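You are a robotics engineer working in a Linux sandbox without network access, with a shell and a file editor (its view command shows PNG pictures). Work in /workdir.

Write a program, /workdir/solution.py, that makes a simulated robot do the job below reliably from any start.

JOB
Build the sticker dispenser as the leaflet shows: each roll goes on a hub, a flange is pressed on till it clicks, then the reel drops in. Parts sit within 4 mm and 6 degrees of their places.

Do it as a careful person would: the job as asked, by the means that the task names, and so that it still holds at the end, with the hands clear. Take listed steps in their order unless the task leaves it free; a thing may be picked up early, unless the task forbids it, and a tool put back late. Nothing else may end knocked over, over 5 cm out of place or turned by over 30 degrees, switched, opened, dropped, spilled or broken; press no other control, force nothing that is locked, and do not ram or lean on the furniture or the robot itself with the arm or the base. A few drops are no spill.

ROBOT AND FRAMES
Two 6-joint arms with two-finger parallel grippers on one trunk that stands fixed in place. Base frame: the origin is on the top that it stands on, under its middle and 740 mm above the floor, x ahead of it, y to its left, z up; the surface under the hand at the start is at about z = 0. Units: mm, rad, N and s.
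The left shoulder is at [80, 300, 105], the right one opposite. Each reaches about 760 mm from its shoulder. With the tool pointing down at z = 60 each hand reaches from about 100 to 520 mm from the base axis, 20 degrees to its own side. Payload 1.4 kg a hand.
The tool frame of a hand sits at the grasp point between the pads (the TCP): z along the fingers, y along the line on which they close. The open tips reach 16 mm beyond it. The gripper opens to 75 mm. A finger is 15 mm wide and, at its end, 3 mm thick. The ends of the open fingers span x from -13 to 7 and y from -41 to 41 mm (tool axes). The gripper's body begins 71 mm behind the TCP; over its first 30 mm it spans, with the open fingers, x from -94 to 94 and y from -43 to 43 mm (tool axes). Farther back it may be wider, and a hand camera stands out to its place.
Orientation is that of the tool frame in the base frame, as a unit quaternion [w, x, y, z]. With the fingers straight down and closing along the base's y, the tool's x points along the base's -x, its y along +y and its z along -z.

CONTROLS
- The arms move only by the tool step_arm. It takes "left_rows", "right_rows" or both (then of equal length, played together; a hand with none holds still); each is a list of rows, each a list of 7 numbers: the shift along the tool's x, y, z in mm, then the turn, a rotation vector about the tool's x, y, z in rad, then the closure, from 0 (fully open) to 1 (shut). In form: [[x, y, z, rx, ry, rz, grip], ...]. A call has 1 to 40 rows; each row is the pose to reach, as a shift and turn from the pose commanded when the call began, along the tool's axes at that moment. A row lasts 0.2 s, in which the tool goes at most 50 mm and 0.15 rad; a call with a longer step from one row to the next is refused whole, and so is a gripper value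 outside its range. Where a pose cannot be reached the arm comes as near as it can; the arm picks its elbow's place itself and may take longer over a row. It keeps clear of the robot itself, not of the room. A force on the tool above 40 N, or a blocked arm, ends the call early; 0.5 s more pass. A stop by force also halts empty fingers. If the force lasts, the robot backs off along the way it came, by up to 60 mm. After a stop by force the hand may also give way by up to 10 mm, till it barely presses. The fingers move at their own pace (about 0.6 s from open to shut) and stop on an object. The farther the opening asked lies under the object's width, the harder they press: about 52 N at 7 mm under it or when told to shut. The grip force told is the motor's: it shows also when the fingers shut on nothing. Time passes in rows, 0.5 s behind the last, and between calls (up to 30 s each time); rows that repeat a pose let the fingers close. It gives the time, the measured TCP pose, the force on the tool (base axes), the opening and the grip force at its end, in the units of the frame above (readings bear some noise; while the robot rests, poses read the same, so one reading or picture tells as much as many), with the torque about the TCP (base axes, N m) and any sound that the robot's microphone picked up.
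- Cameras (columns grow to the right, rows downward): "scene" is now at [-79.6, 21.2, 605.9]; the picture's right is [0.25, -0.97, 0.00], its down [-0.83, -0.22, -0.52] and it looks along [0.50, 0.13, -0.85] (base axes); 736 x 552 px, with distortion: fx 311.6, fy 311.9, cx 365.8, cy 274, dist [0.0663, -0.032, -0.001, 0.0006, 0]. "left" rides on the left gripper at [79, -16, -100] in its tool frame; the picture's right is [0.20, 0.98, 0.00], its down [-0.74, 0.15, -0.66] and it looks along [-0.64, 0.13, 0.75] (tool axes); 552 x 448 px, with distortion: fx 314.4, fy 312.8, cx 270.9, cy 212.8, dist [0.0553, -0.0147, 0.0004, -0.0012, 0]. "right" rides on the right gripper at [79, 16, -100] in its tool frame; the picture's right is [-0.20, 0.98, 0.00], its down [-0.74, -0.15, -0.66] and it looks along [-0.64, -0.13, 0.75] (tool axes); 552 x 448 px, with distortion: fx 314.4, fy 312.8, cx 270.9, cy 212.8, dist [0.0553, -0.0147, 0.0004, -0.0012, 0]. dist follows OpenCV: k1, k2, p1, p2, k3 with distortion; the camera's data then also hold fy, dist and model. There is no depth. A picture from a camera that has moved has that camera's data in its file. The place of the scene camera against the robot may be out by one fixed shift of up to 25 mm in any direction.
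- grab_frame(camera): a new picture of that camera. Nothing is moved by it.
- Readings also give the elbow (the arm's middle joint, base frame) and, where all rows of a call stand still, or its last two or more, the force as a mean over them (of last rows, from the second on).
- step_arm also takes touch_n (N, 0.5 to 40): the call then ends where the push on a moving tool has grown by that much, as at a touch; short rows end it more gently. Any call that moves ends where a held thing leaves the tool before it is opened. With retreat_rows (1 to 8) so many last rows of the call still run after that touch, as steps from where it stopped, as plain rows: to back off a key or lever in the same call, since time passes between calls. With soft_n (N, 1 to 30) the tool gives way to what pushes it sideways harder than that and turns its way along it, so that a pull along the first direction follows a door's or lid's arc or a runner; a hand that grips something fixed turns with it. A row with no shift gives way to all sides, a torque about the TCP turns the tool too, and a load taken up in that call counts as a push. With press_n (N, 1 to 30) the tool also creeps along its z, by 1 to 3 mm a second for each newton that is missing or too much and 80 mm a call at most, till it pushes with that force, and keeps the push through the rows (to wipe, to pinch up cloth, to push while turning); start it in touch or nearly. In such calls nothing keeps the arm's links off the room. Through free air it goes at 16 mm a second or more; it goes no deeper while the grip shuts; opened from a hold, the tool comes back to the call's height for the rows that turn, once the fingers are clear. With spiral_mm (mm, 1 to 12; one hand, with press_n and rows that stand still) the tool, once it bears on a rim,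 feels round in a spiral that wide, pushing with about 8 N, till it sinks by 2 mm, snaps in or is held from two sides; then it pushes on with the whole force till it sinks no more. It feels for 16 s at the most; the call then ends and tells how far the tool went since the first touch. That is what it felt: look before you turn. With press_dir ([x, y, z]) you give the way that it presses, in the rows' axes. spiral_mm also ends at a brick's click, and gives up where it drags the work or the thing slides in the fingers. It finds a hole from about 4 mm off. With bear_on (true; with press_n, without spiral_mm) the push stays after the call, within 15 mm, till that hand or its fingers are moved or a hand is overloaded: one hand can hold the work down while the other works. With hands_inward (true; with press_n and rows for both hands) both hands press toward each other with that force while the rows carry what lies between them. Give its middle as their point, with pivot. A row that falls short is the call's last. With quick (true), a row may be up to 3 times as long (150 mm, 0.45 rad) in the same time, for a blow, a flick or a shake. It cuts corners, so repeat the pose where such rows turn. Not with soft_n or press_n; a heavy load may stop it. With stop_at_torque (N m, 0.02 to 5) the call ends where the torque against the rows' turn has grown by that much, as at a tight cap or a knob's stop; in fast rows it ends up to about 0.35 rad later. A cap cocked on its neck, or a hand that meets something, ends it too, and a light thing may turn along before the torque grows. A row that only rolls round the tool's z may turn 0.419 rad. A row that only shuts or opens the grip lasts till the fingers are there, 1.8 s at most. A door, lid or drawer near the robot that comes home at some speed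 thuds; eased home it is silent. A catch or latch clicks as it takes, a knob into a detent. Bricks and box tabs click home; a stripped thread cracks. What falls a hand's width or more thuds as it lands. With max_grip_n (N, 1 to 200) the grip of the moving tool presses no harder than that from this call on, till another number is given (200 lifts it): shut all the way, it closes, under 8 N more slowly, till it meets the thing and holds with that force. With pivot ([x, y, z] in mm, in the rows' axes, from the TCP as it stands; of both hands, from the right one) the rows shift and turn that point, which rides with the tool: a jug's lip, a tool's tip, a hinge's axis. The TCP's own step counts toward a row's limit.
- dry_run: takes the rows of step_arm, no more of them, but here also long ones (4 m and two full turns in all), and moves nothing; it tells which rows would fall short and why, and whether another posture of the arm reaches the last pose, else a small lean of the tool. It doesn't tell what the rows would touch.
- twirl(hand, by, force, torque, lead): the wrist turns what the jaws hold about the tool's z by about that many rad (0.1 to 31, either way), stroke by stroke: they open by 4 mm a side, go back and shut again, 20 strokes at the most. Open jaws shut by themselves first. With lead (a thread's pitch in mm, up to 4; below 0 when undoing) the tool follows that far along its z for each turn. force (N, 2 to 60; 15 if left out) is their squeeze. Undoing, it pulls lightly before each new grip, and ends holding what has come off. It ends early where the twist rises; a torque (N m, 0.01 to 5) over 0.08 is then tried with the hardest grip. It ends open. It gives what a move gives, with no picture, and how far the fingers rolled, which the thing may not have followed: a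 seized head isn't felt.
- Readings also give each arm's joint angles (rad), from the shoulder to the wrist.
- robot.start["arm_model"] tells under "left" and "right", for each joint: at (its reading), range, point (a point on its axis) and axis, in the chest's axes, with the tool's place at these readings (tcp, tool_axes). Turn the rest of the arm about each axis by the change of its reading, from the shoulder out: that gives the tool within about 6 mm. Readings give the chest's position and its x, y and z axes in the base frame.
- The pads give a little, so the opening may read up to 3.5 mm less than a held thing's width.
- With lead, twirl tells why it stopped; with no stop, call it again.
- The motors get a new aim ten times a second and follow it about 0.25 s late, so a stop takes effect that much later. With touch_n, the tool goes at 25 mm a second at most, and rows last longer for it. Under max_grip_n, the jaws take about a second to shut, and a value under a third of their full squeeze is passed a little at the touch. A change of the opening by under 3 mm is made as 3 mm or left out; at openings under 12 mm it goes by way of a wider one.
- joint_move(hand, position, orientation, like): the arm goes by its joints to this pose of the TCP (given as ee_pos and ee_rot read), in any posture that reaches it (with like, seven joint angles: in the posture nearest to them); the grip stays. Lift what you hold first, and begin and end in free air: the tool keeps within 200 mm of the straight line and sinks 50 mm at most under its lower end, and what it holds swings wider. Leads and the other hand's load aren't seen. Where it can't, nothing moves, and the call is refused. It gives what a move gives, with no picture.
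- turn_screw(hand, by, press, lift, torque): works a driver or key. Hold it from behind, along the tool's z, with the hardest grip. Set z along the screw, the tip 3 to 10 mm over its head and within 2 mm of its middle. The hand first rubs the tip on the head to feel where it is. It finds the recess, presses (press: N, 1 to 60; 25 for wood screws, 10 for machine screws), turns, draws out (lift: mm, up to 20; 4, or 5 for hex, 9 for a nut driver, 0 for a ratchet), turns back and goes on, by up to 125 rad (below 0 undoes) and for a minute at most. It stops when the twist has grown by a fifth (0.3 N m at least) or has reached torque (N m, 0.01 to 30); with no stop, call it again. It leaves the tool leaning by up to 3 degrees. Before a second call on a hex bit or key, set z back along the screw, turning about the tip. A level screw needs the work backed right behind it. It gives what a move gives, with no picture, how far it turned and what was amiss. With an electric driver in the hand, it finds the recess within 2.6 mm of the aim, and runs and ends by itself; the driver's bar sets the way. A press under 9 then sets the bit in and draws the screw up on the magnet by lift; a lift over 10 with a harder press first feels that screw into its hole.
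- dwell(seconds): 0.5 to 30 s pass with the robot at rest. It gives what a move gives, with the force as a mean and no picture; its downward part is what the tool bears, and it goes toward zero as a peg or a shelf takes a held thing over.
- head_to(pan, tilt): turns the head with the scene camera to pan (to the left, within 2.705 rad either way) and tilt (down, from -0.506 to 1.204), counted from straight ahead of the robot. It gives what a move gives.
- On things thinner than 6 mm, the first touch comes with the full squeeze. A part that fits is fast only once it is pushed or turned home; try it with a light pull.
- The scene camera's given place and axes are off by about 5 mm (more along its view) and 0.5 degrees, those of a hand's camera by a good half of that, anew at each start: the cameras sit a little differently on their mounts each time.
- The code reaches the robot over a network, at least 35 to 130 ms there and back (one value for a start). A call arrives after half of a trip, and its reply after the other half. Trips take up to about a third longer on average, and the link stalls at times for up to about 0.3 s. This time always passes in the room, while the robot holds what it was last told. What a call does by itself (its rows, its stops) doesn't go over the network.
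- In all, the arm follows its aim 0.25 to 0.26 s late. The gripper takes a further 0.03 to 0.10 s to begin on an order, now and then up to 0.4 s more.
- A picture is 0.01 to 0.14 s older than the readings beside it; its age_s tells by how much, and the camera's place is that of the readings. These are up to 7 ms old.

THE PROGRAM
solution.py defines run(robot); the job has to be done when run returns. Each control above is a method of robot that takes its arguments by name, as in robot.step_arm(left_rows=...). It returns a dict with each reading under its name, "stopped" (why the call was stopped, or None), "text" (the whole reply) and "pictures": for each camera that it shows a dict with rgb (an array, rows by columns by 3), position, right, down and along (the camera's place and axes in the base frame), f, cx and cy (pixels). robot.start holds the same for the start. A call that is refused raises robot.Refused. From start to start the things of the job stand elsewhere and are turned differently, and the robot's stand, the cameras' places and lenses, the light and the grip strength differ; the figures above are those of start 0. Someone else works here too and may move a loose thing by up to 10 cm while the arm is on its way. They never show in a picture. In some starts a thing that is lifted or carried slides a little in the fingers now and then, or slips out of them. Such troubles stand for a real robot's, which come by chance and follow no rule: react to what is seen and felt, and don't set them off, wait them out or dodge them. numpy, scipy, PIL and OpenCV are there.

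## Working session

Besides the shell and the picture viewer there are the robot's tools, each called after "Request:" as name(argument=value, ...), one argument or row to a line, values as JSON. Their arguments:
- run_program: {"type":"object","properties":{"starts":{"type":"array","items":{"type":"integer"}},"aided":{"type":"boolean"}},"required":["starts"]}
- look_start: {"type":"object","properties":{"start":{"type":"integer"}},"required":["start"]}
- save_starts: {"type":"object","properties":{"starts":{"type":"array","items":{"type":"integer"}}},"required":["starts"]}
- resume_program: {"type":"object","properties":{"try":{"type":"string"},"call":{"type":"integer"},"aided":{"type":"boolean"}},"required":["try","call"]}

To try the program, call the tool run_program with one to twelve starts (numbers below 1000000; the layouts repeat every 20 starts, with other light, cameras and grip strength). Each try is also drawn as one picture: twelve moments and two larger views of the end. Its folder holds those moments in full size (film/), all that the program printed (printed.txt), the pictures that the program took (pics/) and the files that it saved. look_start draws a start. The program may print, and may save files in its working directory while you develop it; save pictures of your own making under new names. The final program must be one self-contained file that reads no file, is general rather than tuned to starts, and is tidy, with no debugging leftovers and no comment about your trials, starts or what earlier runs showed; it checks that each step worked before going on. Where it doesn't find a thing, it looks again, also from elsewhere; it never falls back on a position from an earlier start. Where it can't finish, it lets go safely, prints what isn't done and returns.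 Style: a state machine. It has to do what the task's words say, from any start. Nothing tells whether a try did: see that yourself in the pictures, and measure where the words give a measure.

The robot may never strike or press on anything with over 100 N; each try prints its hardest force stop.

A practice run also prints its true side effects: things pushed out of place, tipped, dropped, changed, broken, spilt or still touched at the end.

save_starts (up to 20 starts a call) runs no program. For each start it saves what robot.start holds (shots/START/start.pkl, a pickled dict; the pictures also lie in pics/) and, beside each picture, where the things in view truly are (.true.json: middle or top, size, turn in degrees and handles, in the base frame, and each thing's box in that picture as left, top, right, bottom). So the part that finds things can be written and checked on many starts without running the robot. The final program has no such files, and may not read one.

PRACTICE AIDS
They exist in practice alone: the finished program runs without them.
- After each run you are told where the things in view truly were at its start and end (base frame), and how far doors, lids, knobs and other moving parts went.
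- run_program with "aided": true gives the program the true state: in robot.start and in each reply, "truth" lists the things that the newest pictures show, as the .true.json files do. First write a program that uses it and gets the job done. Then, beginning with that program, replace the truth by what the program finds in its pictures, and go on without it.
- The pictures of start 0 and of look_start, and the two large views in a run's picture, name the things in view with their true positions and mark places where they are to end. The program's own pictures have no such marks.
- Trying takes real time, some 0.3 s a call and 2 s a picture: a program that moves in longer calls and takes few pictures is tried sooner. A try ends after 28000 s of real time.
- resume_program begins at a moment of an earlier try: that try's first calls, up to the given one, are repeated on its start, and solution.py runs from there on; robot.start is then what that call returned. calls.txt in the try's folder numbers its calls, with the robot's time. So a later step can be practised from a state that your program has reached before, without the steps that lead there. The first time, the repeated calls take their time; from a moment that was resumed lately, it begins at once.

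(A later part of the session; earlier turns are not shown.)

```bash
cd /workdir && ls -la . src dev && wc -l src/*.py && cat src/00_head.py src/10_geometry.py src/20_parts.py src/25_gripper.py
```

```text
.:
total 68
drwxr-xr-x  8 agent agent  4096 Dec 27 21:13 .
drwxr-xr-x 22 root  root   4096 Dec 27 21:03 ..
drwxr-xr-x  2 agent agent  4096 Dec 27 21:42 dev
drwxr-xr-x  2 agent agent  4096 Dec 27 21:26 pics
drwxr-xr-x 10 agent agent  4096 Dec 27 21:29 runs
drwxr-xr-x 22 agent agent  4096 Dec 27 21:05 shots
-rw-r--r--  1 agent agent  4883 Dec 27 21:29 solution.py
drwxr-xr-x  2 agent agent  4096 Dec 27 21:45 src
drwxr-xr-x  3 agent agent  4096 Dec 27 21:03 start0
-rw-r--r--  1 agent agent 21094 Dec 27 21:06 truth.txt

dev:
total 120204
drwxr-xr-x 2 agent agent      4096 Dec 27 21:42 .
drwxr-xr-x 8 agent agent      4096 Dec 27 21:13 ..
-rw-r--r-- 1 agent agent      2193 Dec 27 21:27 P.json
-rw-r--r-- 1 agent agent      1057 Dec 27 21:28 armfit.py
-rw-r--r-- 1 agent agent       934 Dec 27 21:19 ba.py
-rw-r--r-- 1 agent agent      2202 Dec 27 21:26 ba2.py
-rw-r--r-- 1 agent agent      2370 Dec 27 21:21 boot.py
-rw-r--r-- 1 agent agent  20355604 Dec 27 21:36 col.pkl
-rw-r--r-- 1 agent agent      1427 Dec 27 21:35 col.py
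-rw-r--r-- 1 agent agent      1399 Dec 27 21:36 col2.py
-rw-r--r-- 1 agent agent       903 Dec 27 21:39 common.py
-rw-r--r-- 1 agent agent      1818 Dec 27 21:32 dl.py
-rw-r--r-- 1 agent agent       753 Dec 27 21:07 e1.py
-rw-r--r-- 1 agent agent      1426 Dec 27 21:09 e2.py
-rw-r--r-- 1 agent agent      1392 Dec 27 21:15 e3.py
-rw-r--r-- 1 agent agent       493 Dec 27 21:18 e4.py
-rw-r--r-- 1 agent agent      1194 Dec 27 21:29 e5.py
-rw-r--r-- 1 agent agent      3648 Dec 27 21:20 fing.py
-rw-r--r-- 1 agent agent      1474 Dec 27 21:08 kin.py
-rw-r--r-- 1 agent agent       713 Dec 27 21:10 mont.py
-rw-r--r-- 1 agent agent     13366 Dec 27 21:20 mounts.pkl
-rw-r--r-- 1 agent agent     63778 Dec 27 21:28 poses.pkl
-rw-r--r-- 1 agent agent      2789 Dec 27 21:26 shapes_param.py
-rw-r--r-- 1 agent agent      1063 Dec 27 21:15 t1.py
-rw-r--r-- 1 agent agent      1400 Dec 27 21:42 t10.py
-rw-r--r-- 1 agent agent       810 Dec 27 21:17 t2.py
-rw-r--r-- 1 agent agent      1344 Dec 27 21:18 t3.py
-rw-r--r-- 1 agent agent       790 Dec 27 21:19 t4.py
-rw-r--r-- 1 agent agent       631 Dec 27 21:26 t5.py
-rw-r--r-- 1 agent agent      1340 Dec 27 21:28 t6.py
-rw-r--r-- 1 agent agent       893 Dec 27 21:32 t7.py
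-rw-r--r-- 1 agent agent      1362 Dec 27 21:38 t8.py
-rw-r--r-- 1 agent agent       952 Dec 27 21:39 t9.py
-rw-r--r-- 1 agent agent 102519473 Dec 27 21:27 views.pkl
-rw-r--r-- 1 agent agent      2215 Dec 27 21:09 xlib.py

src:
total 84
drwxr-xr-x 2 agent agent  4096 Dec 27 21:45 .
drwxr-xr-x 8 agent agent  4096 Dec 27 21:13 ..
-rw-r--r-- 1 agent agent   279 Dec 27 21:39 00_head.py
-rw-r--r-- 1 agent agent  9595 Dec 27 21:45 10_geometry.py
-rw-r--r-- 1 agent agent  3152 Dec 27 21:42 20_parts.py
-rw-r--r-- 1 agent agent  2927 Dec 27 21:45 25_gripper.py
-rw-r--r-- 1 agent agent 17472 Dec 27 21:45 30_vision.py
-rw-r--r-- 1 agent agent  2764 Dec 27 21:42 35_kinematics.py
-rw-r--r-- 1 agent agent 13409 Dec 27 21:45 40_room.py
-rw-r--r-- 1 agent agent  9023 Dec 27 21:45 45_arm.py
   10 src/00_head.py
  243 src/10_geometry.py
   63 src/20_parts.py
   58 src/25_gripper.py
  328 src/30_vision.py
   55 src/35_kinematics.py
  231 src/40_room.py
  173 src/45_arm.py
 1161 total
"""Builds the sticker dispenser."""
from functools import cached_property, lru_cache
from itertools import combinations, product

import cv2
import numpy as np
from scipy.linalg import block_diag
from scipy.spatial import ConvexHull
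from scipy.spatial.transform import Rotation

# ---------------------------------------------------------------- poses

EX, EY, EZ = np.eye(3)
DEG = np.pi / 180


def turn(vector):
    return cv2.Rodrigues(np.asarray(vector, float))[0]


def turn_vector(R):
    return Rotation.from_matrix(R).as_rotvec()


def unit(v):
    v = np.asarray(v, float)
    return v / np.maximum(np.linalg.norm(v, axis=-1, keepdims=True), 1e-12)


def pose(p=(0, 0, 0), R=np.eye(3)):
    T = np.eye(4)
    T[:3, :3], T[:3, 3] = R, p
    return T


def yawed(p, yaw):
    return pose(p, turn(EZ * yaw))


def yaw_of(T):
    return np.arctan2(T[1, 0], T[0, 0])


def inverse(T):
    return pose(-T[:3, :3].T @ T[:3, 3], T[:3, :3].T)


def carry(T, points):
    return np.asarray(points, float) @ T[:3, :3].T + T[:3, 3]


def shifted(T, shift):
    return pose(T[:3, 3] + shift, T[:3, :3])


def nudged(T, twist, pivot):
    """T after a shift and a turn (six numbers, outer axes) about a pivot."""
    R = turn(twist[3:])
    return pose(R @ (T[:3, 3] - pivot) + pivot + twist[:3], R @ T[:3, :3])


def twist_to(A, B, pivot):
    """The twist for which nudged(A, twist, pivot) is B."""
    D = B @ inverse(A)
    return np.r_[carry(D, pivot) - pivot, turn_vector(D[:3, :3])]


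def swing(a, b):
    """The shortest rotation from direction a to direction b."""
    axis = np.cross(a, b)
    if np.linalg.norm(axis) < 1e-9:
        axis = np.cross(a, EX if abs(a[0]) < 0.9 else EY)
    return turn(unit(axis) * angle(a, b))


def angle(a, b):
    return np.arccos(np.clip(unit(a) @ unit(b), -1, 1))


def spread(mm, degrees, axes=np.eye(3)):
    """Covariance of a twist from its standard deviations along and about the given axes."""
    sd = np.r_[np.broadcast_to(mm, 3), np.broadcast_to(degrees, 3) * DEG]
    A = np.kron(np.eye(2), axes)
    return A @ np.diag(sd ** 2) @ A.T


# ---------------------------------------------------------------- solids

GREEN, WOOD, BLUE, BLACK, WHITE, YELLOW, RED, STEEL, ANY = range(9)


class Shape:
    """A union of convex hulls and of drums about z, with the sharp edges that a camera sees."""

    def __init__(self):
        self.hulls, self.drums, self.lines, self.rings = [], [], [], []

    def hull(self, corners, colour, outline=False):
        corners = np.asarray(corners, float)
        hull = ConvexHull(corners)
        planes = np.unique(hull.equations.round(5), axis=0)
        self.hulls.append((planes, colour, corners))
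        if outline:
            on = np.abs(corners @ planes[:, :3].T + planes[:, 3]) < 0.01
            for i, j in combinations(range(len(corners)), 2):
                normals = planes[on[i] & on[j], :3]
                if len(normals) > 1 and (normals @ normals.T).min() < 0.95:
                    self.lines.append((corners[i], corners[j]))
        return self

    def box(self, xs, ys, zs, colour, outline=True):
        return self.hull(list(product(xs, ys, zs)), colour, outline)

    def plate(self, profile, half, colour):
        """A wall across x whose top follows a profile of (y, z); it stands on the profile's ends."""
        floor = profile[0][1]
        for (y0, z0), (y1, z1) in zip(profile, profile[1:]):
            if y1 - y0 > 0.01:
                side = [(y0, floor), (y0, z0), (y1, z1), (y1, floor)]
                self.hull([(x, y, z) for x in (-half, half) for y, z in side], colour)
        for a, b in zip(profile, profile[1:] + profile[:1]):
            self.lines += [((x, *a), (x, *b)) for x in (-half, half)] + [((-half, *a), (half, *a))]
        return self

    def drum(self, radius, z0, z1, colour, ends=None, rims=True):
        self.drums.append((radius, z0, z1, colour, colour if ends is None else ends))
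        if rims:
            self.ring(radius, z0).ring(radius, z1)
        return self

    def ring(self, radius, z, x=0.0, y=0.0):
        self.rings.append((x, y, z, radius))
        return self

    def done(self, step=2.0):
        points, tangents = [], []
        for a, b in np.array(self.lines, float):
            length = np.linalg.norm(b - a)
            count = max(1, int((length - 1.5) / step))
            points.append(a + np.outer((np.arange(count) + 1) / (count + 1), b - a))
            tangents.append(np.tile((b - a) / length, (count, 1)))
        for x, y, z, r in self.rings:
            a = np.linspace(0, 2 * np.pi, max(16, int(2 * np.pi * r / step)), endpoint=False)
            points.append(np.c_[x + r * np.cos(a), y + r * np.sin(a), z + 0 * a])
            tangents.append(np.c_[-np.sin(a), np.cos(a), 0 * a])
        self.points, self.tangents = np.vstack(points or [[EX]]), np.vstack(tangents or [[EY]])
        self.step = step
        faces = max([len(h[0]) for h in self.hulls], default=0)
        self.planes = np.array([np.pad(h[0], ((0, faces - len(h[0])), (0, 0)), 'edge') for h in self.hulls])
        self.colours = np.array([h[1] for h in self.hulls], int)
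        corners = [h[2] for h in self.hulls] + [[(-d[0], -d[0], d[1]), (d[0], d[0], d[2])] for d in self.drums]
        self.lo, self.hi = np.vstack(corners).min(0), np.vstack(corners).max(0)
        self.middle, self.radius = (self.lo + self.hi) / 2, np.linalg.norm(self.hi - self.lo) / 2
        return self

    def edges(self, eye):
        """Points and tangents on the sharp edges and on the drums' outlines as seen from eye."""
        points, tangents = [self.points], [self.tangents]
        away, bearing = np.hypot(*eye[:2]), np.arctan2(eye[1], eye[0])
        for r, z0, z1, *_ in self.drums:
            if away > r + 1 and z1 - z0 > 4:
                z = np.arange(z0 + 1.5, z1 - 1.4, self.step * 0.75)
                for a in bearing + np.array([-1, 1]) * np.arccos(r / away):
                    points.append(np.c_[r * np.cos(a) + 0 * z, r * np.sin(a) + 0 * z, z])
                    tangents.append(np.tile(EZ, (len(z), 1)))
        return np.vstack(points), np.vstack(tangents)

    def cast(self, eye, rays, shrink=0.0):
        """How far each unit ray from eye goes till it meets the shape, and the colour met."""
        far, colour = np.full(len(rays), np.inf), np.full(len(rays), ANY)
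        to = self.middle - eye
        near = np.flatnonzero(to @ to - (rays @ to) ** 2 < self.radius ** 2)
        rays = rays[near]

        def take(t, shade):
            better = t < far[near]
            far[near[better]], colour[near[better]] = t[better], shade[better]

        if len(near) and self.hulls:
            slope = np.tensordot(rays, self.planes[..., :3], (1, 2)) + 1e-12
            t = -(self.planes[..., :3] @ eye + self.planes[..., 3] + shrink) / slope
            enter, leave = np.where(slope < 0, t, -np.inf).max(2), np.where(slope > 0, t, np.inf).min(2)
            enter[(enter > leave) | (enter < 0)] = np.inf
            take(enter.min(1), self.colours[enter.argmin(1)])
        a, b = (rays[:, :2] ** 2).sum(1) + 1e-12, rays[:, :2] @ eye[:2]
        for r, z0, z1, side, ends in self.drums if len(near) else ():
            square = b * b - a * (eye[:2] @ eye[:2] - (r - shrink) ** 2)
            root = np.sqrt(np.maximum(square, 0))
            caps = np.sort((np.array([[z0 + shrink], [z1 - shrink]]) - eye[2]) / (rays[:, 2] + 1e-12), axis=0)
            enter, leave = np.maximum((-b - root) / a, caps[0]), np.minimum((-b + root) / a, caps[1])
            hit = (square > 0) & (enter < leave) & (enter > 0)
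            take(np.where(hit, enter, np.inf), np.where(enter == caps[0], ends, side))
        return far, colour

    def distance(self, points):
        """A lower bound of each point's distance from the shape, negative inside."""
        d = np.full(len(points), np.inf)
        if self.hulls:
            d = (np.tensordot(points, self.planes[..., :3], (1, 2)) + self.planes[..., 3]).max(2).min(1)
        out = np.hypot(points[:, 0], points[:, 1])
        for r, z0, z1, *_ in self.drums:
            a, b = out - r, np.maximum(z0 - points[:, 2], points[:, 2] - z1)
            d = np.minimum(d, np.where((a > 0) & (b > 0), np.hypot(a, b), np.maximum(a, b)))
        return d

    def lowest(self, up):
        """The least height of the shape along a unit direction."""
        level = np.hypot(up[0], up[1])
        return min([(h[2] @ up).min() for h in self.hulls]
                   + [min(z0 * up[2], z1 * up[2]) - r * level for r, z0, z1, *_ in self.drums])


class Body:
    """A shape at a pose in the room, or in the tool frame of the hand that holds it.

    cov is the covariance of its pose. Its riders are seated on it and move with it.
    """

    def __init__(self, kind, T, cov=None, shape=None):
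        self.kind, self.shape, self.T, self.cov = kind, shape or SHAPES[kind], T, cov
        self.held, self.inspected, self.riders = False, False, []

    @property
    def centre(self):
        return carry(self.T, self.shape.middle)

    @property
    def axis(self):
        return self.T[:3, 2]

    @property
    def group(self):
        return [self] + [body for rider in self.riders for body in rider.group]

    def move(self, T):
        change = T @ inverse(self.T)
        for body in self.group:
            body.T = change @ body.T

    def twin(self, T=None):
        """A copy, riders and all, for trying out another pose."""
        twin = Body(self.kind, self.T, self.cov, self.shape)
        twin.held, twin.riders = self.held, [rider.twin() for rider in self.riders]
        if T is not None:
            twin.move(T)
        return twin

    def lowest(self):
        return min(body.T[2, 3] + body.shape.lowest(body.T[2, :3]) for body in self.group)


def members(bodies):
    return [member for body in bodies for member in body.group]
# ---------------------------------------------------------------- the parts

BOARD_TOP, BOARD_HALF = 9.0, np.array([140.0, 340.0])
BLOCKS, BLOCK_TOP = [(-20, -185), (-20, 185)], 12.0
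STANDS = [(85, -200), (85, 200)]
BAR_REST = (-100.5, 0, 14)
PROFILE = [(-45, 0), (-45, 46), (-39.5, 46), (-36.6, 41), (-36.6, 27.5), (-23.4, 27.5), (-23.4, 41), (-13.2, 55),
           (-4, 79), (8.5, 79), (12.4, 71), (12.4, 53.6), (23.6, 53.6), (23.6, 71), (27.5, 79), (39, 79),
           (45, 73), (45, 0)]
SLOT, SLOT_FLOOR, PLATE = 87.0, 6.0, 20.0
ROLL_SEAT, FLANGE_SEAT, HUB_LENGTH = 22.0, 66.0, 88.0


def board_shape():
    shape = Shape().box((-140, 140), (-340, 340), (-BOARD_TOP, -0.5), GREEN)
    for (x, y), (u, v) in zip(BLOCKS, STANDS):
        shape.box((x - 20, x + 20), (y - 20, y + 20), (0, BLOCK_TOP), WOOD).ring(5.5, BLOCK_TOP, x, y)
        for a, b in product((-1, 1), (-25, 25)):
            shape.box((u + a * 5.8, u + a * 14.6), (v + b - 6, v + b + 6), (0, 13.2), WOOD)
    for a, y in product((-1, 1), (-70, 70)):
        shape.box((-100.1 + a * 7.2, -100.1 + a * 15.8), (y - 4.9, y + 4.9), (0, 13.8), WOOD)
    return shape.done()


def base_shape():
    """Along x from slot to slot, with the reels' notches towards +y."""
    shape = Shape().plate([(y, z + SLOT_FLOOR if z else PLATE) for y, z in PROFILE], 11.9, BLUE)
    shape.lines += Shape().box((-110, 110), (-60, 60), (2, PLATE), BLUE).lines
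    for s in (-1, 1):
        rim = [(s * (SLOT + a * 6.55), b * 45.5, PLATE) for a, b in ((-1, -1), (1, -1), (1, 1), (-1, 1))]
        shape.lines += zip(rim, rim[1:] + rim[:1])
        shape.box((s * (SLOT + 6.5), s * 110), (-60, 60), (0, PLATE), BLUE, False)
        shape.box((-110, 110), (s * 45.5, s * 60), (0, PLATE), BLUE, False)
    shape.box((6.5 - SLOT, SLOT - 6.5), (-60, 60), (0, PLATE), BLUE, False)
    return shape.box((-110, 110), (-60, 60), (0, SLOT_FLOOR), BLUE, False).done()


def hub_shape():
    shape = Shape().drum(4.8, 0, 10, BLACK).drum(9.9, 10, 19, BLACK).drum(28.9, 19, ROLL_SEAT, BLACK)
    shape.drum(11.85, ROLL_SEAT, 63, BLACK).drum(9.5, 63, FLANGE_SEAT, BLACK, rims=False).ring(9.5, FLANGE_SEAT)
    return shape.drum(4.8, FLANGE_SEAT, HUB_LENGTH - 0.3, BLACK, rims=False).ring(4.2, HUB_LENGTH).done()


def leaflet_shape():
    """A sheet that leans back from its foot, which runs along y."""
    corners = [(x + t, y, z) for x, z in ((0, 4), (150, 261)) for y in (-210, 210) for t in (0, 3)]
    shape = Shape().hull(corners, WHITE)
    rim = [corners[k] for k in (0, 2, 6, 4)]
    shape.lines += zip(rim, rim[1:] + rim[:1])
    return shape.done(4.0)


def roll_shape(colour):
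    return Shape().drum(27, 0, 42, colour, WHITE).ring(13, 0).ring(13, 42).done()


SHAPES = {
    'board': board_shape(), 'base': base_shape(), 'cheek': Shape().plate(PROFILE, 4.85, WHITE).done(),
    'hub': hub_shape(), 'yellow': roll_shape(YELLOW), 'red': roll_shape(RED),
    'flange': Shape().drum(29, 0, 3, WHITE).drum(10, 3, 12, WHITE).ring(5.4, 0).ring(5.4, 12).done(),
    'bar': Shape().drum(5.5, -95, 95, STEEL, rims=False).drum(8, -100, -95, STEEL).drum(8, 95, 100, STEEL).done(),
    'leaflet': leaflet_shape(),
}
# ---------------------------------------------------------------- the gripper

SIDE = {'left': 1.0, 'right': -1.0}
OPEN = 75.0
TIP = 15.5


@lru_cache(maxsize=64)
def gripper_shape(hand, gap):
    """Fingers and rail in the tool frame. The finger on the camera's side has a long bracket."""
    shape, near = Shape(), -SIDE[hand]
    for s in (1, -1):
        def at(*points):
            return [(x, s * (y + gap / 2), z) for x, y, z in points]
        tip, nail, knuckle, root = at((5.3, 0, TIP), (5.3, 2.75, TIP), (5.5, 7.55, -11.8), (5.7, 20.7, -43.5))
        pad, heel, corner, back = at((5.4, 0, 1.7), (5.7, 2.8, -45), (-5.7, 0, TIP), (-18.15, 0, 1.7))
        rear = at((-46.5, 1.95, -29.6))[0]
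        shape.lines += [(tip, nail), (nail, knuckle), (knuckle, root), (tip, pad), (pad, heel),
                        (tip, corner), (corner, back), (back, rear)]
        shape.hull([tip, nail, knuckle, pad, corner, back] + at((-5.7, 2.75, TIP), (-30, 7.5, -11.8)), BLACK)
        shape.hull([knuckle, root, pad, heel, back] + at((-30, 7.5, -11.8), (-56, 2.6, -40), (-56, 20, -43.5)), BLACK)
        shape.hull(at(*product((5.7, -56), (3, 21), (-43.5, -61.9))), BLACK)
        if s == near:
            shape.lines.append(at((5.7, 4, -61.9), (5.7, 19, -61.9)))
            shape.hull(at(*product((-40, -88), (-36, 22), (-63.5, -71))), BLACK)
        else:
            shape.lines.append(at((5.7, -28, -63.5), (5.7, -3, -63.5)))
            shape.hull(at(*product((5.7, -40), (-36, 22), (-63.5, -71))), BLACK)
    if gap > 60:
        shape.lines.append(((-1.9, near * 4, -70), (-1.9, near * 34, -70)))
    return shape.box((-88, -1.9), (-45, 45), (-92, -70.1), BLACK, False).done(1.0)


def gripper_body(hand, gap):
    body = Body('gripper', np.eye(4), shape=gripper_shape(hand, round(gap * 2) / 2))
    body.held = True
    return body


@lru_cache(maxsize=64)
def hand_cloud(hand, gap):
    """Points (tool frame) that stand for the hand, and how far each is to stay from things."""
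    points = []
    for s, z in product((1, -1), (TIP, 12, 8, 3, -3, -10, -18, -26, -35, -44, -53, -62)):
        back = max(-56, -5.7 - 0.9 * (TIP - z))
        outer = np.interp(z, (-62, -43.5, -11.8, TIP), (21, 21, 7.5, 2.75))
        for x in np.linspace(5.5, back, 3 + int((5.5 - back) / 12)):
            for y in (np.interp(z, (-45, 1.7), (2.8, 0)), outer):
                points.append((x, s * (gap / 2 + y), z, np.interp(z, (-60, -10), (3, 0))))
    for x, y in product(np.linspace(-86, 2, 8), np.linspace(-42, 42, 7)):
        points.append((x, y, -69, 8))
    for x, y in product((-86, 2), np.linspace(-42, 42, 7)):
        points.append((x, y, -86, 9))
    side = -SIDE[hand]
    points += [(-44, 0, -115, 38), (-44, 0, -145, 38), (-44, 0, -180, 46),
               (85, 16 * side, -108, 29), (55, 10 * side, -125, 22), (20, 5 * side, -125, 22)]
    points = np.array(points, float)
    return points[:, :3], points[:, 3]
```

```bash
cd /workdir && cat src/30_vision.py src/35_kinematics.py
```

```text
# ---------------------------------------------------------------- pictures

# Per colour: log R/G, log B/G and log brightness against the board's green; means, then spreads.
TINTS = np.array([[0, 0, 0, .07, .06, .45], [.59, -.07, .35, .08, .09, .45], [.05, .56, 0, .16, .1, .6],
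                  [.36, .24, -.6, .07, .07, .38], [.38, .21, .5, .07, .06, .38],
                  [.65, -1.4, -.3, .2, .5, .4], [1.4, .03, -.3, .33, .12, .5]], np.float32)


class View:
    """One picture with its camera. T is the camera's pose in the room, mount its pose on the tool."""

    def __init__(self, picture):
        self.rgb = np.asarray(picture['rgb'])
        self.image = cv2.GaussianBlur(self.rgb.astype(np.float32), (0, 0), 0.7)
        self.size = np.array(self.rgb.shape[1::-1])
        self.focal = np.array([picture['f'], picture.get('fy', picture['f'])], float)
        self.middle = np.array([picture['cx'], picture['cy']], float)
        self.lens = np.array(picture.get('dist', np.zeros(5)), float)
        axes = Rotation.from_matrix(np.c_[picture['right'], picture['down'], picture['along']]).as_matrix()
        self.T, self.cov, self.mount = pose(picture['position'], axes), None, np.eye(4)
        self.hidden, self.load = np.zeros(self.rgb.shape[:2], np.uint8), []

    @property
    def centre(self):
        return self.T[:3, 3]

    def move(self, T):
        self.T = T

    def pixels(self, points):
        """Pixels of points in the camera's frame."""
        x = points[..., :2] / np.maximum(points[..., 2:], 1.0)
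        r2 = np.minimum((x * x).sum(-1, keepdims=True), 2.2)
        k1, k2, p1, p2, k3 = self.lens
        x = x * (1 + r2 * (k1 + r2 * (k2 + r2 * k3))) + r2 * [p2, p1] + 2 * x * (x @ [p2, p1])[..., None]
        return x * self.focal + self.middle

    def project(self, points):
        return self.pixels(carry(inverse(self.T), points))

    def rays(self, pixels):
        """Unit rays through pixels, in the camera's frame."""
        pixels = np.asarray(pixels, float)
        d = np.ones(pixels.shape[:-1] + (3,))
        d[..., :2] = (pixels - self.middle) / self.focal
        for _ in range(5):
            d[..., :2] += (pixels - self.pixels(d)) / self.focal
        return unit(d)

    def on_level(self, pixels, z):
        """Where the rays through pixels meet the height z."""
        d = self.rays(pixels) @ self.T[:3, :3].T
        return self.centre + d * ((z - self.centre[2]) / np.minimum(d[..., 2:], -1e-3))

    def relative(self, body):
        """A body's pose in the camera's frame."""
        return inverse(self.mount if body.held else self.T) @ body.T

    def inside(self, pixels, border=3):
        return ((pixels > border) & (pixels < self.size - 1 - border)).all(-1)

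    def shows(self, pixels):
        """Which pixels are in the picture and not covered by the robot."""
        x, y = np.moveaxis(np.clip(pixels, 0, self.size - 1).round().astype(int), -1, 0)
        return self.inside(pixels) & (self.hidden[y, x] == 0)

    def sample(self, image, pixels):
        shape = pixels.shape[:-1]
        flat = pixels.reshape(shape[0], -1, 2).astype(np.float32)
        values = cv2.remap(image, flat, None, cv2.INTER_LINEAR, borderMode=cv2.BORDER_REPLICATE)
        return values.reshape(shape + image.shape[2:])

    def hide(self, corners, margin=3):
        """Takes what lies behind these points (camera frame) out of account."""
        corners = corners[corners[:, 2] > 15]
        if len(corners) > 2:
            outline = cv2.convexHull(np.clip(self.pixels(corners), -3000, 3000).round().astype(np.int32))
            cv2.fillConvexPoly(self.hidden, outline, 1)
            cv2.polylines(self.hidden, [outline], True, 1, 2 * margin + 1)

    @cached_property
    def edge_maps(self):
        """How much each pixel looks like an edge, for eight directions."""
        gx, gy = cv2.Sobel(self.image, -1, 1, 0) / 4, cv2.Sobel(self.image, -1, 0, 1) / 4
        gx, gy = gx - 0.45 * gx.mean(2, keepdims=True), gy - 0.45 * gy.mean(2, keepdims=True)
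        xx, xy, yy = (cv2.GaussianBlur((a * b).sum(2), (0, 0), 0.8) for a, b in ((gx, gx), (gx, gy), (gy, gy)))
        scale = (xx + yy) + (4 + 0.06 * cv2.blur(self.image.mean(2), (5, 5))) ** 2
        maps = []
        for a in np.arange(8) * np.pi / 4:
            m = np.maximum(((xx - yy) * np.float32(np.cos(a)) + 2 * xy * np.float32(np.sin(a))) / scale, 0) ** 2
            m = cv2.GaussianBlur(m, (0, 0), 1.0)
            maps.append(m - 0.7 * cv2.blur(m, (15, 15)))
        return np.array(maps)

    @cached_property
    def colour_maps(self):
        """For each colour how well each pixel goes with it, from 0 to 1."""
        red, green, blue = np.log(np.moveaxis(self.image, 2, 0) + 8)
        tint = np.array([red - green, blue - green, (red + green + blue) / 3])
        board = np.array([-0.38, -0.29, 4.4], np.float32)
        greens = (abs(tint[0] - board[0]) < 0.15) & (abs(tint[1] - board[1]) < 0.13)
        if greens.sum() > 1500:
            board = np.median(tint[:, greens], axis=1)
        tint -= board[:, None, None]
        odds = np.array([(1 + (((tint - t[:3, None, None]) / t[3:, None, None]) ** 2).sum(0) / 8) ** -5.5
                         / np.prod(t[3:]) for t in TINTS])
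        maps = odds / (odds.sum(0) + 0.05)
        grey = maps[BLACK] + maps[WHITE]
        maps[BLACK], maps[WHITE] = grey * np.clip(0.7 - 1.5 * tint[2], 0.25, 1), grey * np.clip(0.9 + 1.5 * tint[2], 0.1, 1)
        maps[YELLOW] += 0.5 * maps[RED] * (cv2.blur(maps[YELLOW], (21, 21)) > 0.1)
        maps[RED] *= cv2.blur(maps[YELLOW], (21, 21)) < 0.1
        return np.concatenate([maps, [grey, np.full_like(grey, 0.4)]])

    def colour_fit(self, pixels, colours):
        x, y = np.clip(pixels, 0, self.size - 1).round().astype(int).T
        return self.colour_maps[colours, y, x]

    def cast(self, rays, bodies, shrink=0.0):
        """Distance, colour and number of the first body on each ray."""
        far, colour, which = np.full(len(rays), np.inf), np.full(len(rays), ANY), np.full(len(rays), -1)
        for k, body in enumerate(bodies):
            T = inverse(self.relative(body))
            t, shade = body.shape.cast(T[:3, 3], rays @ T[:3, :3].T, shrink)
            better = t < far
            far[better], colour[better], which[better] = t[better], shade[better], k
        return far, colour, which

    def mesh(self, body, cells):
        """A square of pixels over a body, so many cells wide and a few more, and their spacing."""
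        corners = self.pixels(carry(self.relative(body), list(product(*zip(body.shape.lo, body.shape.hi)))))
        corners = np.clip(corners, -300, self.size + 300)
        step = max(np.ptp(corners, axis=0).max(), 10) / cells
        line = np.arange(-cells / 2 - 3, cells / 2 + 4) * step
        return (corners.min(0) + corners.max(0)) / 2 + np.stack(np.meshgrid(line, line), 2), step


class Outline:
    """Points on the edges of some bodies that a view should show, about a given number of pixels apart."""

    def __init__(self, view, bodies, others=(), spacing=4.0):
        self.view, self.bodies, self.spacing = view, members(bodies), spacing
        parts = []
        for k, body in enumerate(self.bodies):
            T = view.relative(body)
            points, tangents = body.shape.edges(inverse(T)[:3, 3])
            X = carry(T, points)
            at = view.pixels(X)
            pace = np.linalg.norm(view.pixels(X + tangents @ T[:3, :3].T * body.shape.step) - at, axis=1)
            keep = np.diff(np.floor(np.cumsum(np.minimum(pace / spacing, 1)) + 1e-6), prepend=0) > 0
            keep &= (X[:, 2] > 30) & (pace * X[:, 2] > 0.2 * body.shape.step * view.focal[0])
            keep &= view.inside(at) if body.held else view.shows(at)
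            parts.append(np.c_[points, tangents, X, np.full(len(X), k)][keep])
        parts = np.vstack(parts)
        self.solids = self.bodies + [body for body in members(others) if body not in self.bodies]
        X = parts[:, 6:9]
        parts = parts[view.cast(unit(X), self.solids, 0.25)[0] > np.linalg.norm(X, axis=1) - 1.0]
        self.points, self.tangents, self.owner = parts[:, :3], parts[:, 3:6], parts[:, 9].astype(int)
        self.place()

    def __len__(self):
        return len(self.points)

    def place(self):
        """Projects the points anew, after the bodies or the camera have been moved."""
        T = np.array([self.view.relative(body) for body in self.bodies])[self.owner]
        self.X = np.einsum('nij,nj->ni', T[:, :3, :3], self.points) + T[:, :3, 3]
        self.at = self.view.pixels(self.X)
        ahead = self.view.pixels(self.X + 0.2 * np.einsum('nij,nj->ni', T[:, :3, :3], self.tangents))
        self.along = unit(ahead - self.at)
        self.across = self.along[:, ::-1] * [-1, 1]
        self.slope = np.stack([self.view.pixels(self.X + 0.1 * e) - self.at for e in np.eye(3)], 2) * 10

    def of(self, bodies):
        """Which points belong to these bodies."""
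        return np.array([body in bodies for body in self.bodies])[self.owner]

    def motion(self, thing):
        """Pixel shifts (points by 2 by 6) for a twist of a body or of the camera about its centre."""
        view = self.view
        if thing is view:
            frame, lever = view.T, self.X
            slope = -self.slope * self.of([body for body in self.bodies if not body.held])[:, None, None]
        else:
            frame, lever = view.mount if thing.held else view.T, self.X - carry(view.relative(thing), thing.shape.middle)
            slope = self.slope * self.of(thing.group)[:, None, None]
        return np.concatenate([slope @ frame[:3, :3].T, np.cross(lever[:, None], slope) @ frame[:3, :3].T], 2)

    def flanks(self, away=2.5):
        """The pixels on both sides of each point, and the colours due there."""
        pixels = np.vstack([self.at + away * self.across, self.at - away * self.across])
        return pixels, self.view.cast(self.view.rays(pixels), self.solids)[1]

    def search(self, reach):
        """Looks across each point for edges: their offsets in pixels and strengths from 0 to 1."""
        steps = np.arange(-reach - 2, reach + 2.1)
        line = self.at[:, None] + steps[:, None] * self.across[:, None]
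        rows = np.stack([self.view.sample(self.view.image, line + s * self.along[:, None]) for s in (-1.5, 0, 1.5)])
        profile = rows.mean(0)
        slope = profile[:, 2:] - profile[:, :-2]
        slope -= 0.45 * slope.mean(2, keepdims=True)
        size = np.linalg.norm(slope, axis=2)
        a, b, c = size[:, :-2], size[:, 1:-1], size[:, 2:]
        offset = steps[2:-2] + np.clip(0.5 * (c - a) / np.maximum(2 * b - a - c, 1e-6), -0.5, 0.5)
        floor = 2.5 + 0.045 * profile[:, 2:-2].mean(2) + 0.6 * np.linalg.norm(rows[2] - rows[0], axis=2)[:, 2:-2]
        strength = np.where((b >= a) & (b > c), b ** 2 / (b ** 2 + floor ** 2), 0)
        return offset, strength

    def support(self):
        """For each point how well an edge in the picture bears it out, from 0 to 1."""
        if not len(self):
            return np.zeros(0)
        offset, strength = self.search(2)
        return (strength * np.exp(-0.5 * (offset / 0.9) ** 2)).max(1)


def refine(view, bodies, free, others=(), reach=(6, 3), noise=1.5):
    """Fits things to the edges of the bodies in the picture.

    free maps the things that may move (bodies, the view) to where they were expected; their
    covariances say how far they may go from there. Returns the outline and the covariances left.
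    """
    prior = block_diag(*[np.linalg.inv(thing.cov) for thing in free])
    gone = np.concatenate([twist_to(home, thing.T, thing.centre) for thing, home in free.items()])
    normal = prior
    for far in reach:
        outline = Outline(view, bodies, others)
        for _ in range(2 if len(outline) else 0):
            J = np.hstack([np.einsum('ni,nij->nj', outline.across, outline.motion(thing)) for thing in free])
            offset, strength = outline.search(far)
            step = np.zeros(len(prior))
            for width in np.geomspace(far * 0.6, max(0.7, far * 0.2), 5):
                vote = strength ** 2 * np.exp(-0.5 * ((offset - (J @ step)[:, None]) / width) ** 2)
                best = np.arange(len(J)), vote.argmax(1)
                weight = vote[best] / (vote.sum(1) + 0.15) / (noise * max(1, width)) ** 2
                normal = prior + (J.T * weight) @ J
                step = np.linalg.solve(normal, J.T @ (weight * offset[best]) - prior @ gone)
            gone += step
            for thing, twist in zip(free, step.reshape(-1, 6)):
                thing.move(nudged(thing.T, twist, thing.centre))
            outline.place()
    left = np.linalg.inv(normal)
    return outline, {thing: left[6 * k:6 * k + 6, 6 * k:6 * k + 6] for k, thing in enumerate(free)}


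def candidates(view, thing, bodies, others=(), count=3, pace=3.0, sigmas=2.6):
    """The poses of thing (a body or the view) within its covariance that agree best with the picture."""
    outline = Outline(view, bodies, others, spacing=5.0)
    if len(outline) < 8:
        return [thing.T]
    root = np.linalg.cholesky(thing.cov)
    moves = outline.motion(thing) @ root
    power, ways = np.linalg.eigh(np.einsum('nij,nik->jk', moves, moves) / len(outline))
    extent = np.sqrt(np.maximum(power, 1e-9)) * sigmas
    while np.prod(2 * (extent / pace + 0.4).astype(int) + 1) > 60000:
        pace *= 1.15
    if extent.max() < pace:
        return [thing.T]
    grid = np.array(np.meshgrid(*[np.arange(-int(e / pace + 0.4), int(e / pace + 0.4) + 1) * pace / e * sigmas
                                  for e in extent])).reshape(6, -1).T
    grid = grid[(grid ** 2).sum(1) < (1.25 * sigmas) ** 2].astype(np.float32)
    some = np.unique(np.linspace(0, len(outline) - 1, 260).astype(int))
    moves = (moves @ ways)[some].astype(np.float32)
    direction = np.round(np.arctan2(*outline.across.T[::-1]) / (np.pi / 8)).astype(int) % 8
    pixels, colour = outline.flanks(1 + pace / 2)
    both = np.r_[some, some + len(outline)]
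    layers = np.concatenate([view.edge_maps, 0.3 * view.colour_maps - 0.12])
    if not bodies[0].held:
        layers = layers * (view.hidden == 0)
    layers = np.array([cv2.GaussianBlur(np.pad(m, 1), (0, 0), pace / 4) for m in layers])
    layers[:, [0, -1]] = layers[:, :, [0, -1]] = 0
    layer = np.r_[direction[some], 8 + colour[both]] * layers[0].size
    start = (np.vstack([outline.at[some], pixels[both]]) + 1.5).astype(np.float32)
    score = -0.002 * len(some) * (grid ** 2).sum(1)
    for k in range(0, len(grid), 2000):
        x, y = (np.clip(start[:, i] + np.tile(grid[k:k + 2000] @ moves[:, i].T, 3), 0, view.size[i] + 1)
                .astype(np.int32) for i in (0, 1))
        score[k:k + 2000] += layers.ravel()[layer + y * layers.shape[2] + x].sum(1)
    found = []
    while len(found) < count and np.isfinite(score.max()):
        best = grid[score.argmax()]
        found.append(nudged(thing.T, root @ ways @ best, thing.centre))
        score[np.linalg.norm((grid - best) * extent / sigmas, axis=1) < 1.9 * pace] = -np.inf
    return found


class Match:
    """How well a picture bears out a body at its pose: by edges, by colour and in all."""

    def __init__(self, view, body, others):
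        self.body, self.T, self.cov = body, body.T, body.cov
        outline = Outline(view, [body], others, spacing=3.0)
        support = outline.support()
        pixels, step = view.mesh(body, 36)
        shape, pixels = pixels.shape[:2], pixels.reshape(-1, 2)
        rays = view.rays(pixels)
        _, own, _ = view.cast(rays, body.group)
        _, colour, which = view.cast(rays, outline.solids)
        shown = (view.inside if body.held else view.shows)(pixels)
        mine = shown & (which >= 0) & (which < len(outline.bodies))
        agree = view.colour_fit(pixels[mine], colour[mine])
        masks = np.uint8(own != ANY).reshape(shape)
        wide = 2 * int(max(1, 1.5 / step)) + 1
        inner, outer = (cv2.dilate(masks, np.ones((k, k), np.uint8)).ravel() for k in (wide, wide + 4))
        around = shown & (outer > inner) & np.isin(colour, (ANY, GREEN))
        self.spill = max([view.colour_fit(pixels[around], c).sum() / max(around.sum(), 1)
                          for c in np.unique(own) if c != ANY], default=0)
        self.seen = mine.sum() / max(masks.sum(), 1) * (len(support) >= 8)
        self.edges, self.colour = support.sum() / max(len(support), 1), agree.sum() / max(len(agree), 1)
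        self.score = (support - 0.25).sum() * 3 / (36 * step) + (agree - 0.4).sum() / 290 - self.spill

    @property
    def good(self):
        least = {'hub': 0.3, 'cheek': 0.33, 'bar': 0.25, 'base': 0.4}.get(self.body.kind, 0.45)
        return self.seen > 0.25 and self.edges > least and self.colour > 0.45 and self.edges + self.colour > 0.95

    @property
    def distinct(self):
        return self.good and self.seen > 0.45 and self.spill < 0.35


def fit(view, body, others, starts=None, reach=(6, 3)):
    """The best match for a body near its pose, or near one of some other poses. The body stays as it is."""
    matches, others = [], [other for other in others if other is not body]
    for T in starts or candidates(view, body, [body], others):
        twin = body.twin(T)
        twin.cov = refine(view, [twin], {twin: T if starts else body.T}, others, reach)[1][twin]
        matches.append(Match(view, twin, others))
    return max(matches, key=lambda match: match.score)
# ---------------------------------------------------------------- the arms' geometry

LOW = np.array([-2.583, -1.536, 0.035, -1.536, 0.035, -2.059])
HIGH = np.array([3.019, 2.059, 3.054, 1.536, 3.107, 2.059])
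UPPER, FORE, BEND, WRIST, HAND, CRANK = 264.0, 252.24, 0.2402, 73.9, 166.4, 44.0
DOWN = np.diag([-1.0, 1.0, -1.0])


def foot_of(side):
    return np.array([60, 300 * side, 105.0])


def skeleton(side, q):
    """Shoulder, elbow and the wrist's two joints at these joint angles, and the tool's pose."""
    heading = turn(-EZ * side * q[0])
    pitches = np.array([q[1], q[1] + q[2] - BEND, q[1] + q[2] + q[3]])
    links = np.c_[np.sin(pitches), np.zeros(3), np.cos(pitches)] * [[UPPER], [FORE], [WRIST]]
    points = foot_of(side) + np.cumsum(np.vstack([20 * EX, links]), 0) @ heading.T
    R = heading @ turn(EY * pitches[2]) @ turn(-EX * side * (q[4] - np.pi / 2)) @ turn(-EZ * side * q[5])
    return points, pose(points[3] + R @ [CRANK, 0, HAND], R)


def joint_angles(side, T):
    """The joint angles for tool poses (any number of them); NaN where the arm is too short."""
    R = T[..., :3, :3]
    x, y, z = np.moveaxis(T[..., :3, 3] - R @ [CRANK, 0, HAND] - foot_of(side), -1, 0)
    heading = np.arctan2(y, x)
    c, s = np.cos(heading)[..., None], np.sin(heading)[..., None]
    out, across = c * R[..., 0, :] + s * R[..., 1, :], c * R[..., 1, :] - s * R[..., 0, :]
    pitch = (np.arctan2(out[..., 2], R[..., 2, 2]) + 1) % (2 * np.pi) - 1
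    u, v = np.hypot(x, y) - 20 - WRIST * np.sin(pitch), z - WRIST * np.cos(pitch)
    cosine = (u * u + v * v - UPPER ** 2 - FORE ** 2) / (2 * UPPER * FORE)
    elbow = np.arccos(np.where(abs(cosine) <= 1, cosine, np.nan))
    lean = np.arctan2(u, v) - np.arctan2(FORE * np.sin(elbow), UPPER + FORE * np.cos(elbow))
    return np.stack([-side * heading, lean, elbow + BEND, pitch - lean - elbow - BEND,
                     np.pi / 2 + side * np.arcsin(np.clip(across[..., 2], -1, 1)),
                     -side * np.arctan2(across[..., 0], across[..., 1])], -1)


def slack(q):
    """How far joint angles are from their ends, and the elbow from being straight; below 0 out of reach."""
    room = np.minimum(np.minimum(q - LOW, HIGH - q).min(-1), q[..., 2] - BEND - 0.25)
    return np.nan_to_num(room, nan=-1.0)


def tilted(p, heading, tilt):
    """A tool pose with the fingers down, then tipped forward by tilt, then turned to a heading."""
    return pose(p, turn(EZ * heading) @ turn(-EY * tilt) @ DOWN)


def arm_balls(side, q):
    """Centres and radii of a chain of balls that covers an arm."""
    points, T = skeleton(side, q)
    chain = np.vstack([foot_of(side) * [1, 1, 0.2], points, carry(T, [(-44, 0, -90), (-10, 0, -20)])])
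    return chain, np.array([52, 50, 58, 44, 44, 68, 58])
```

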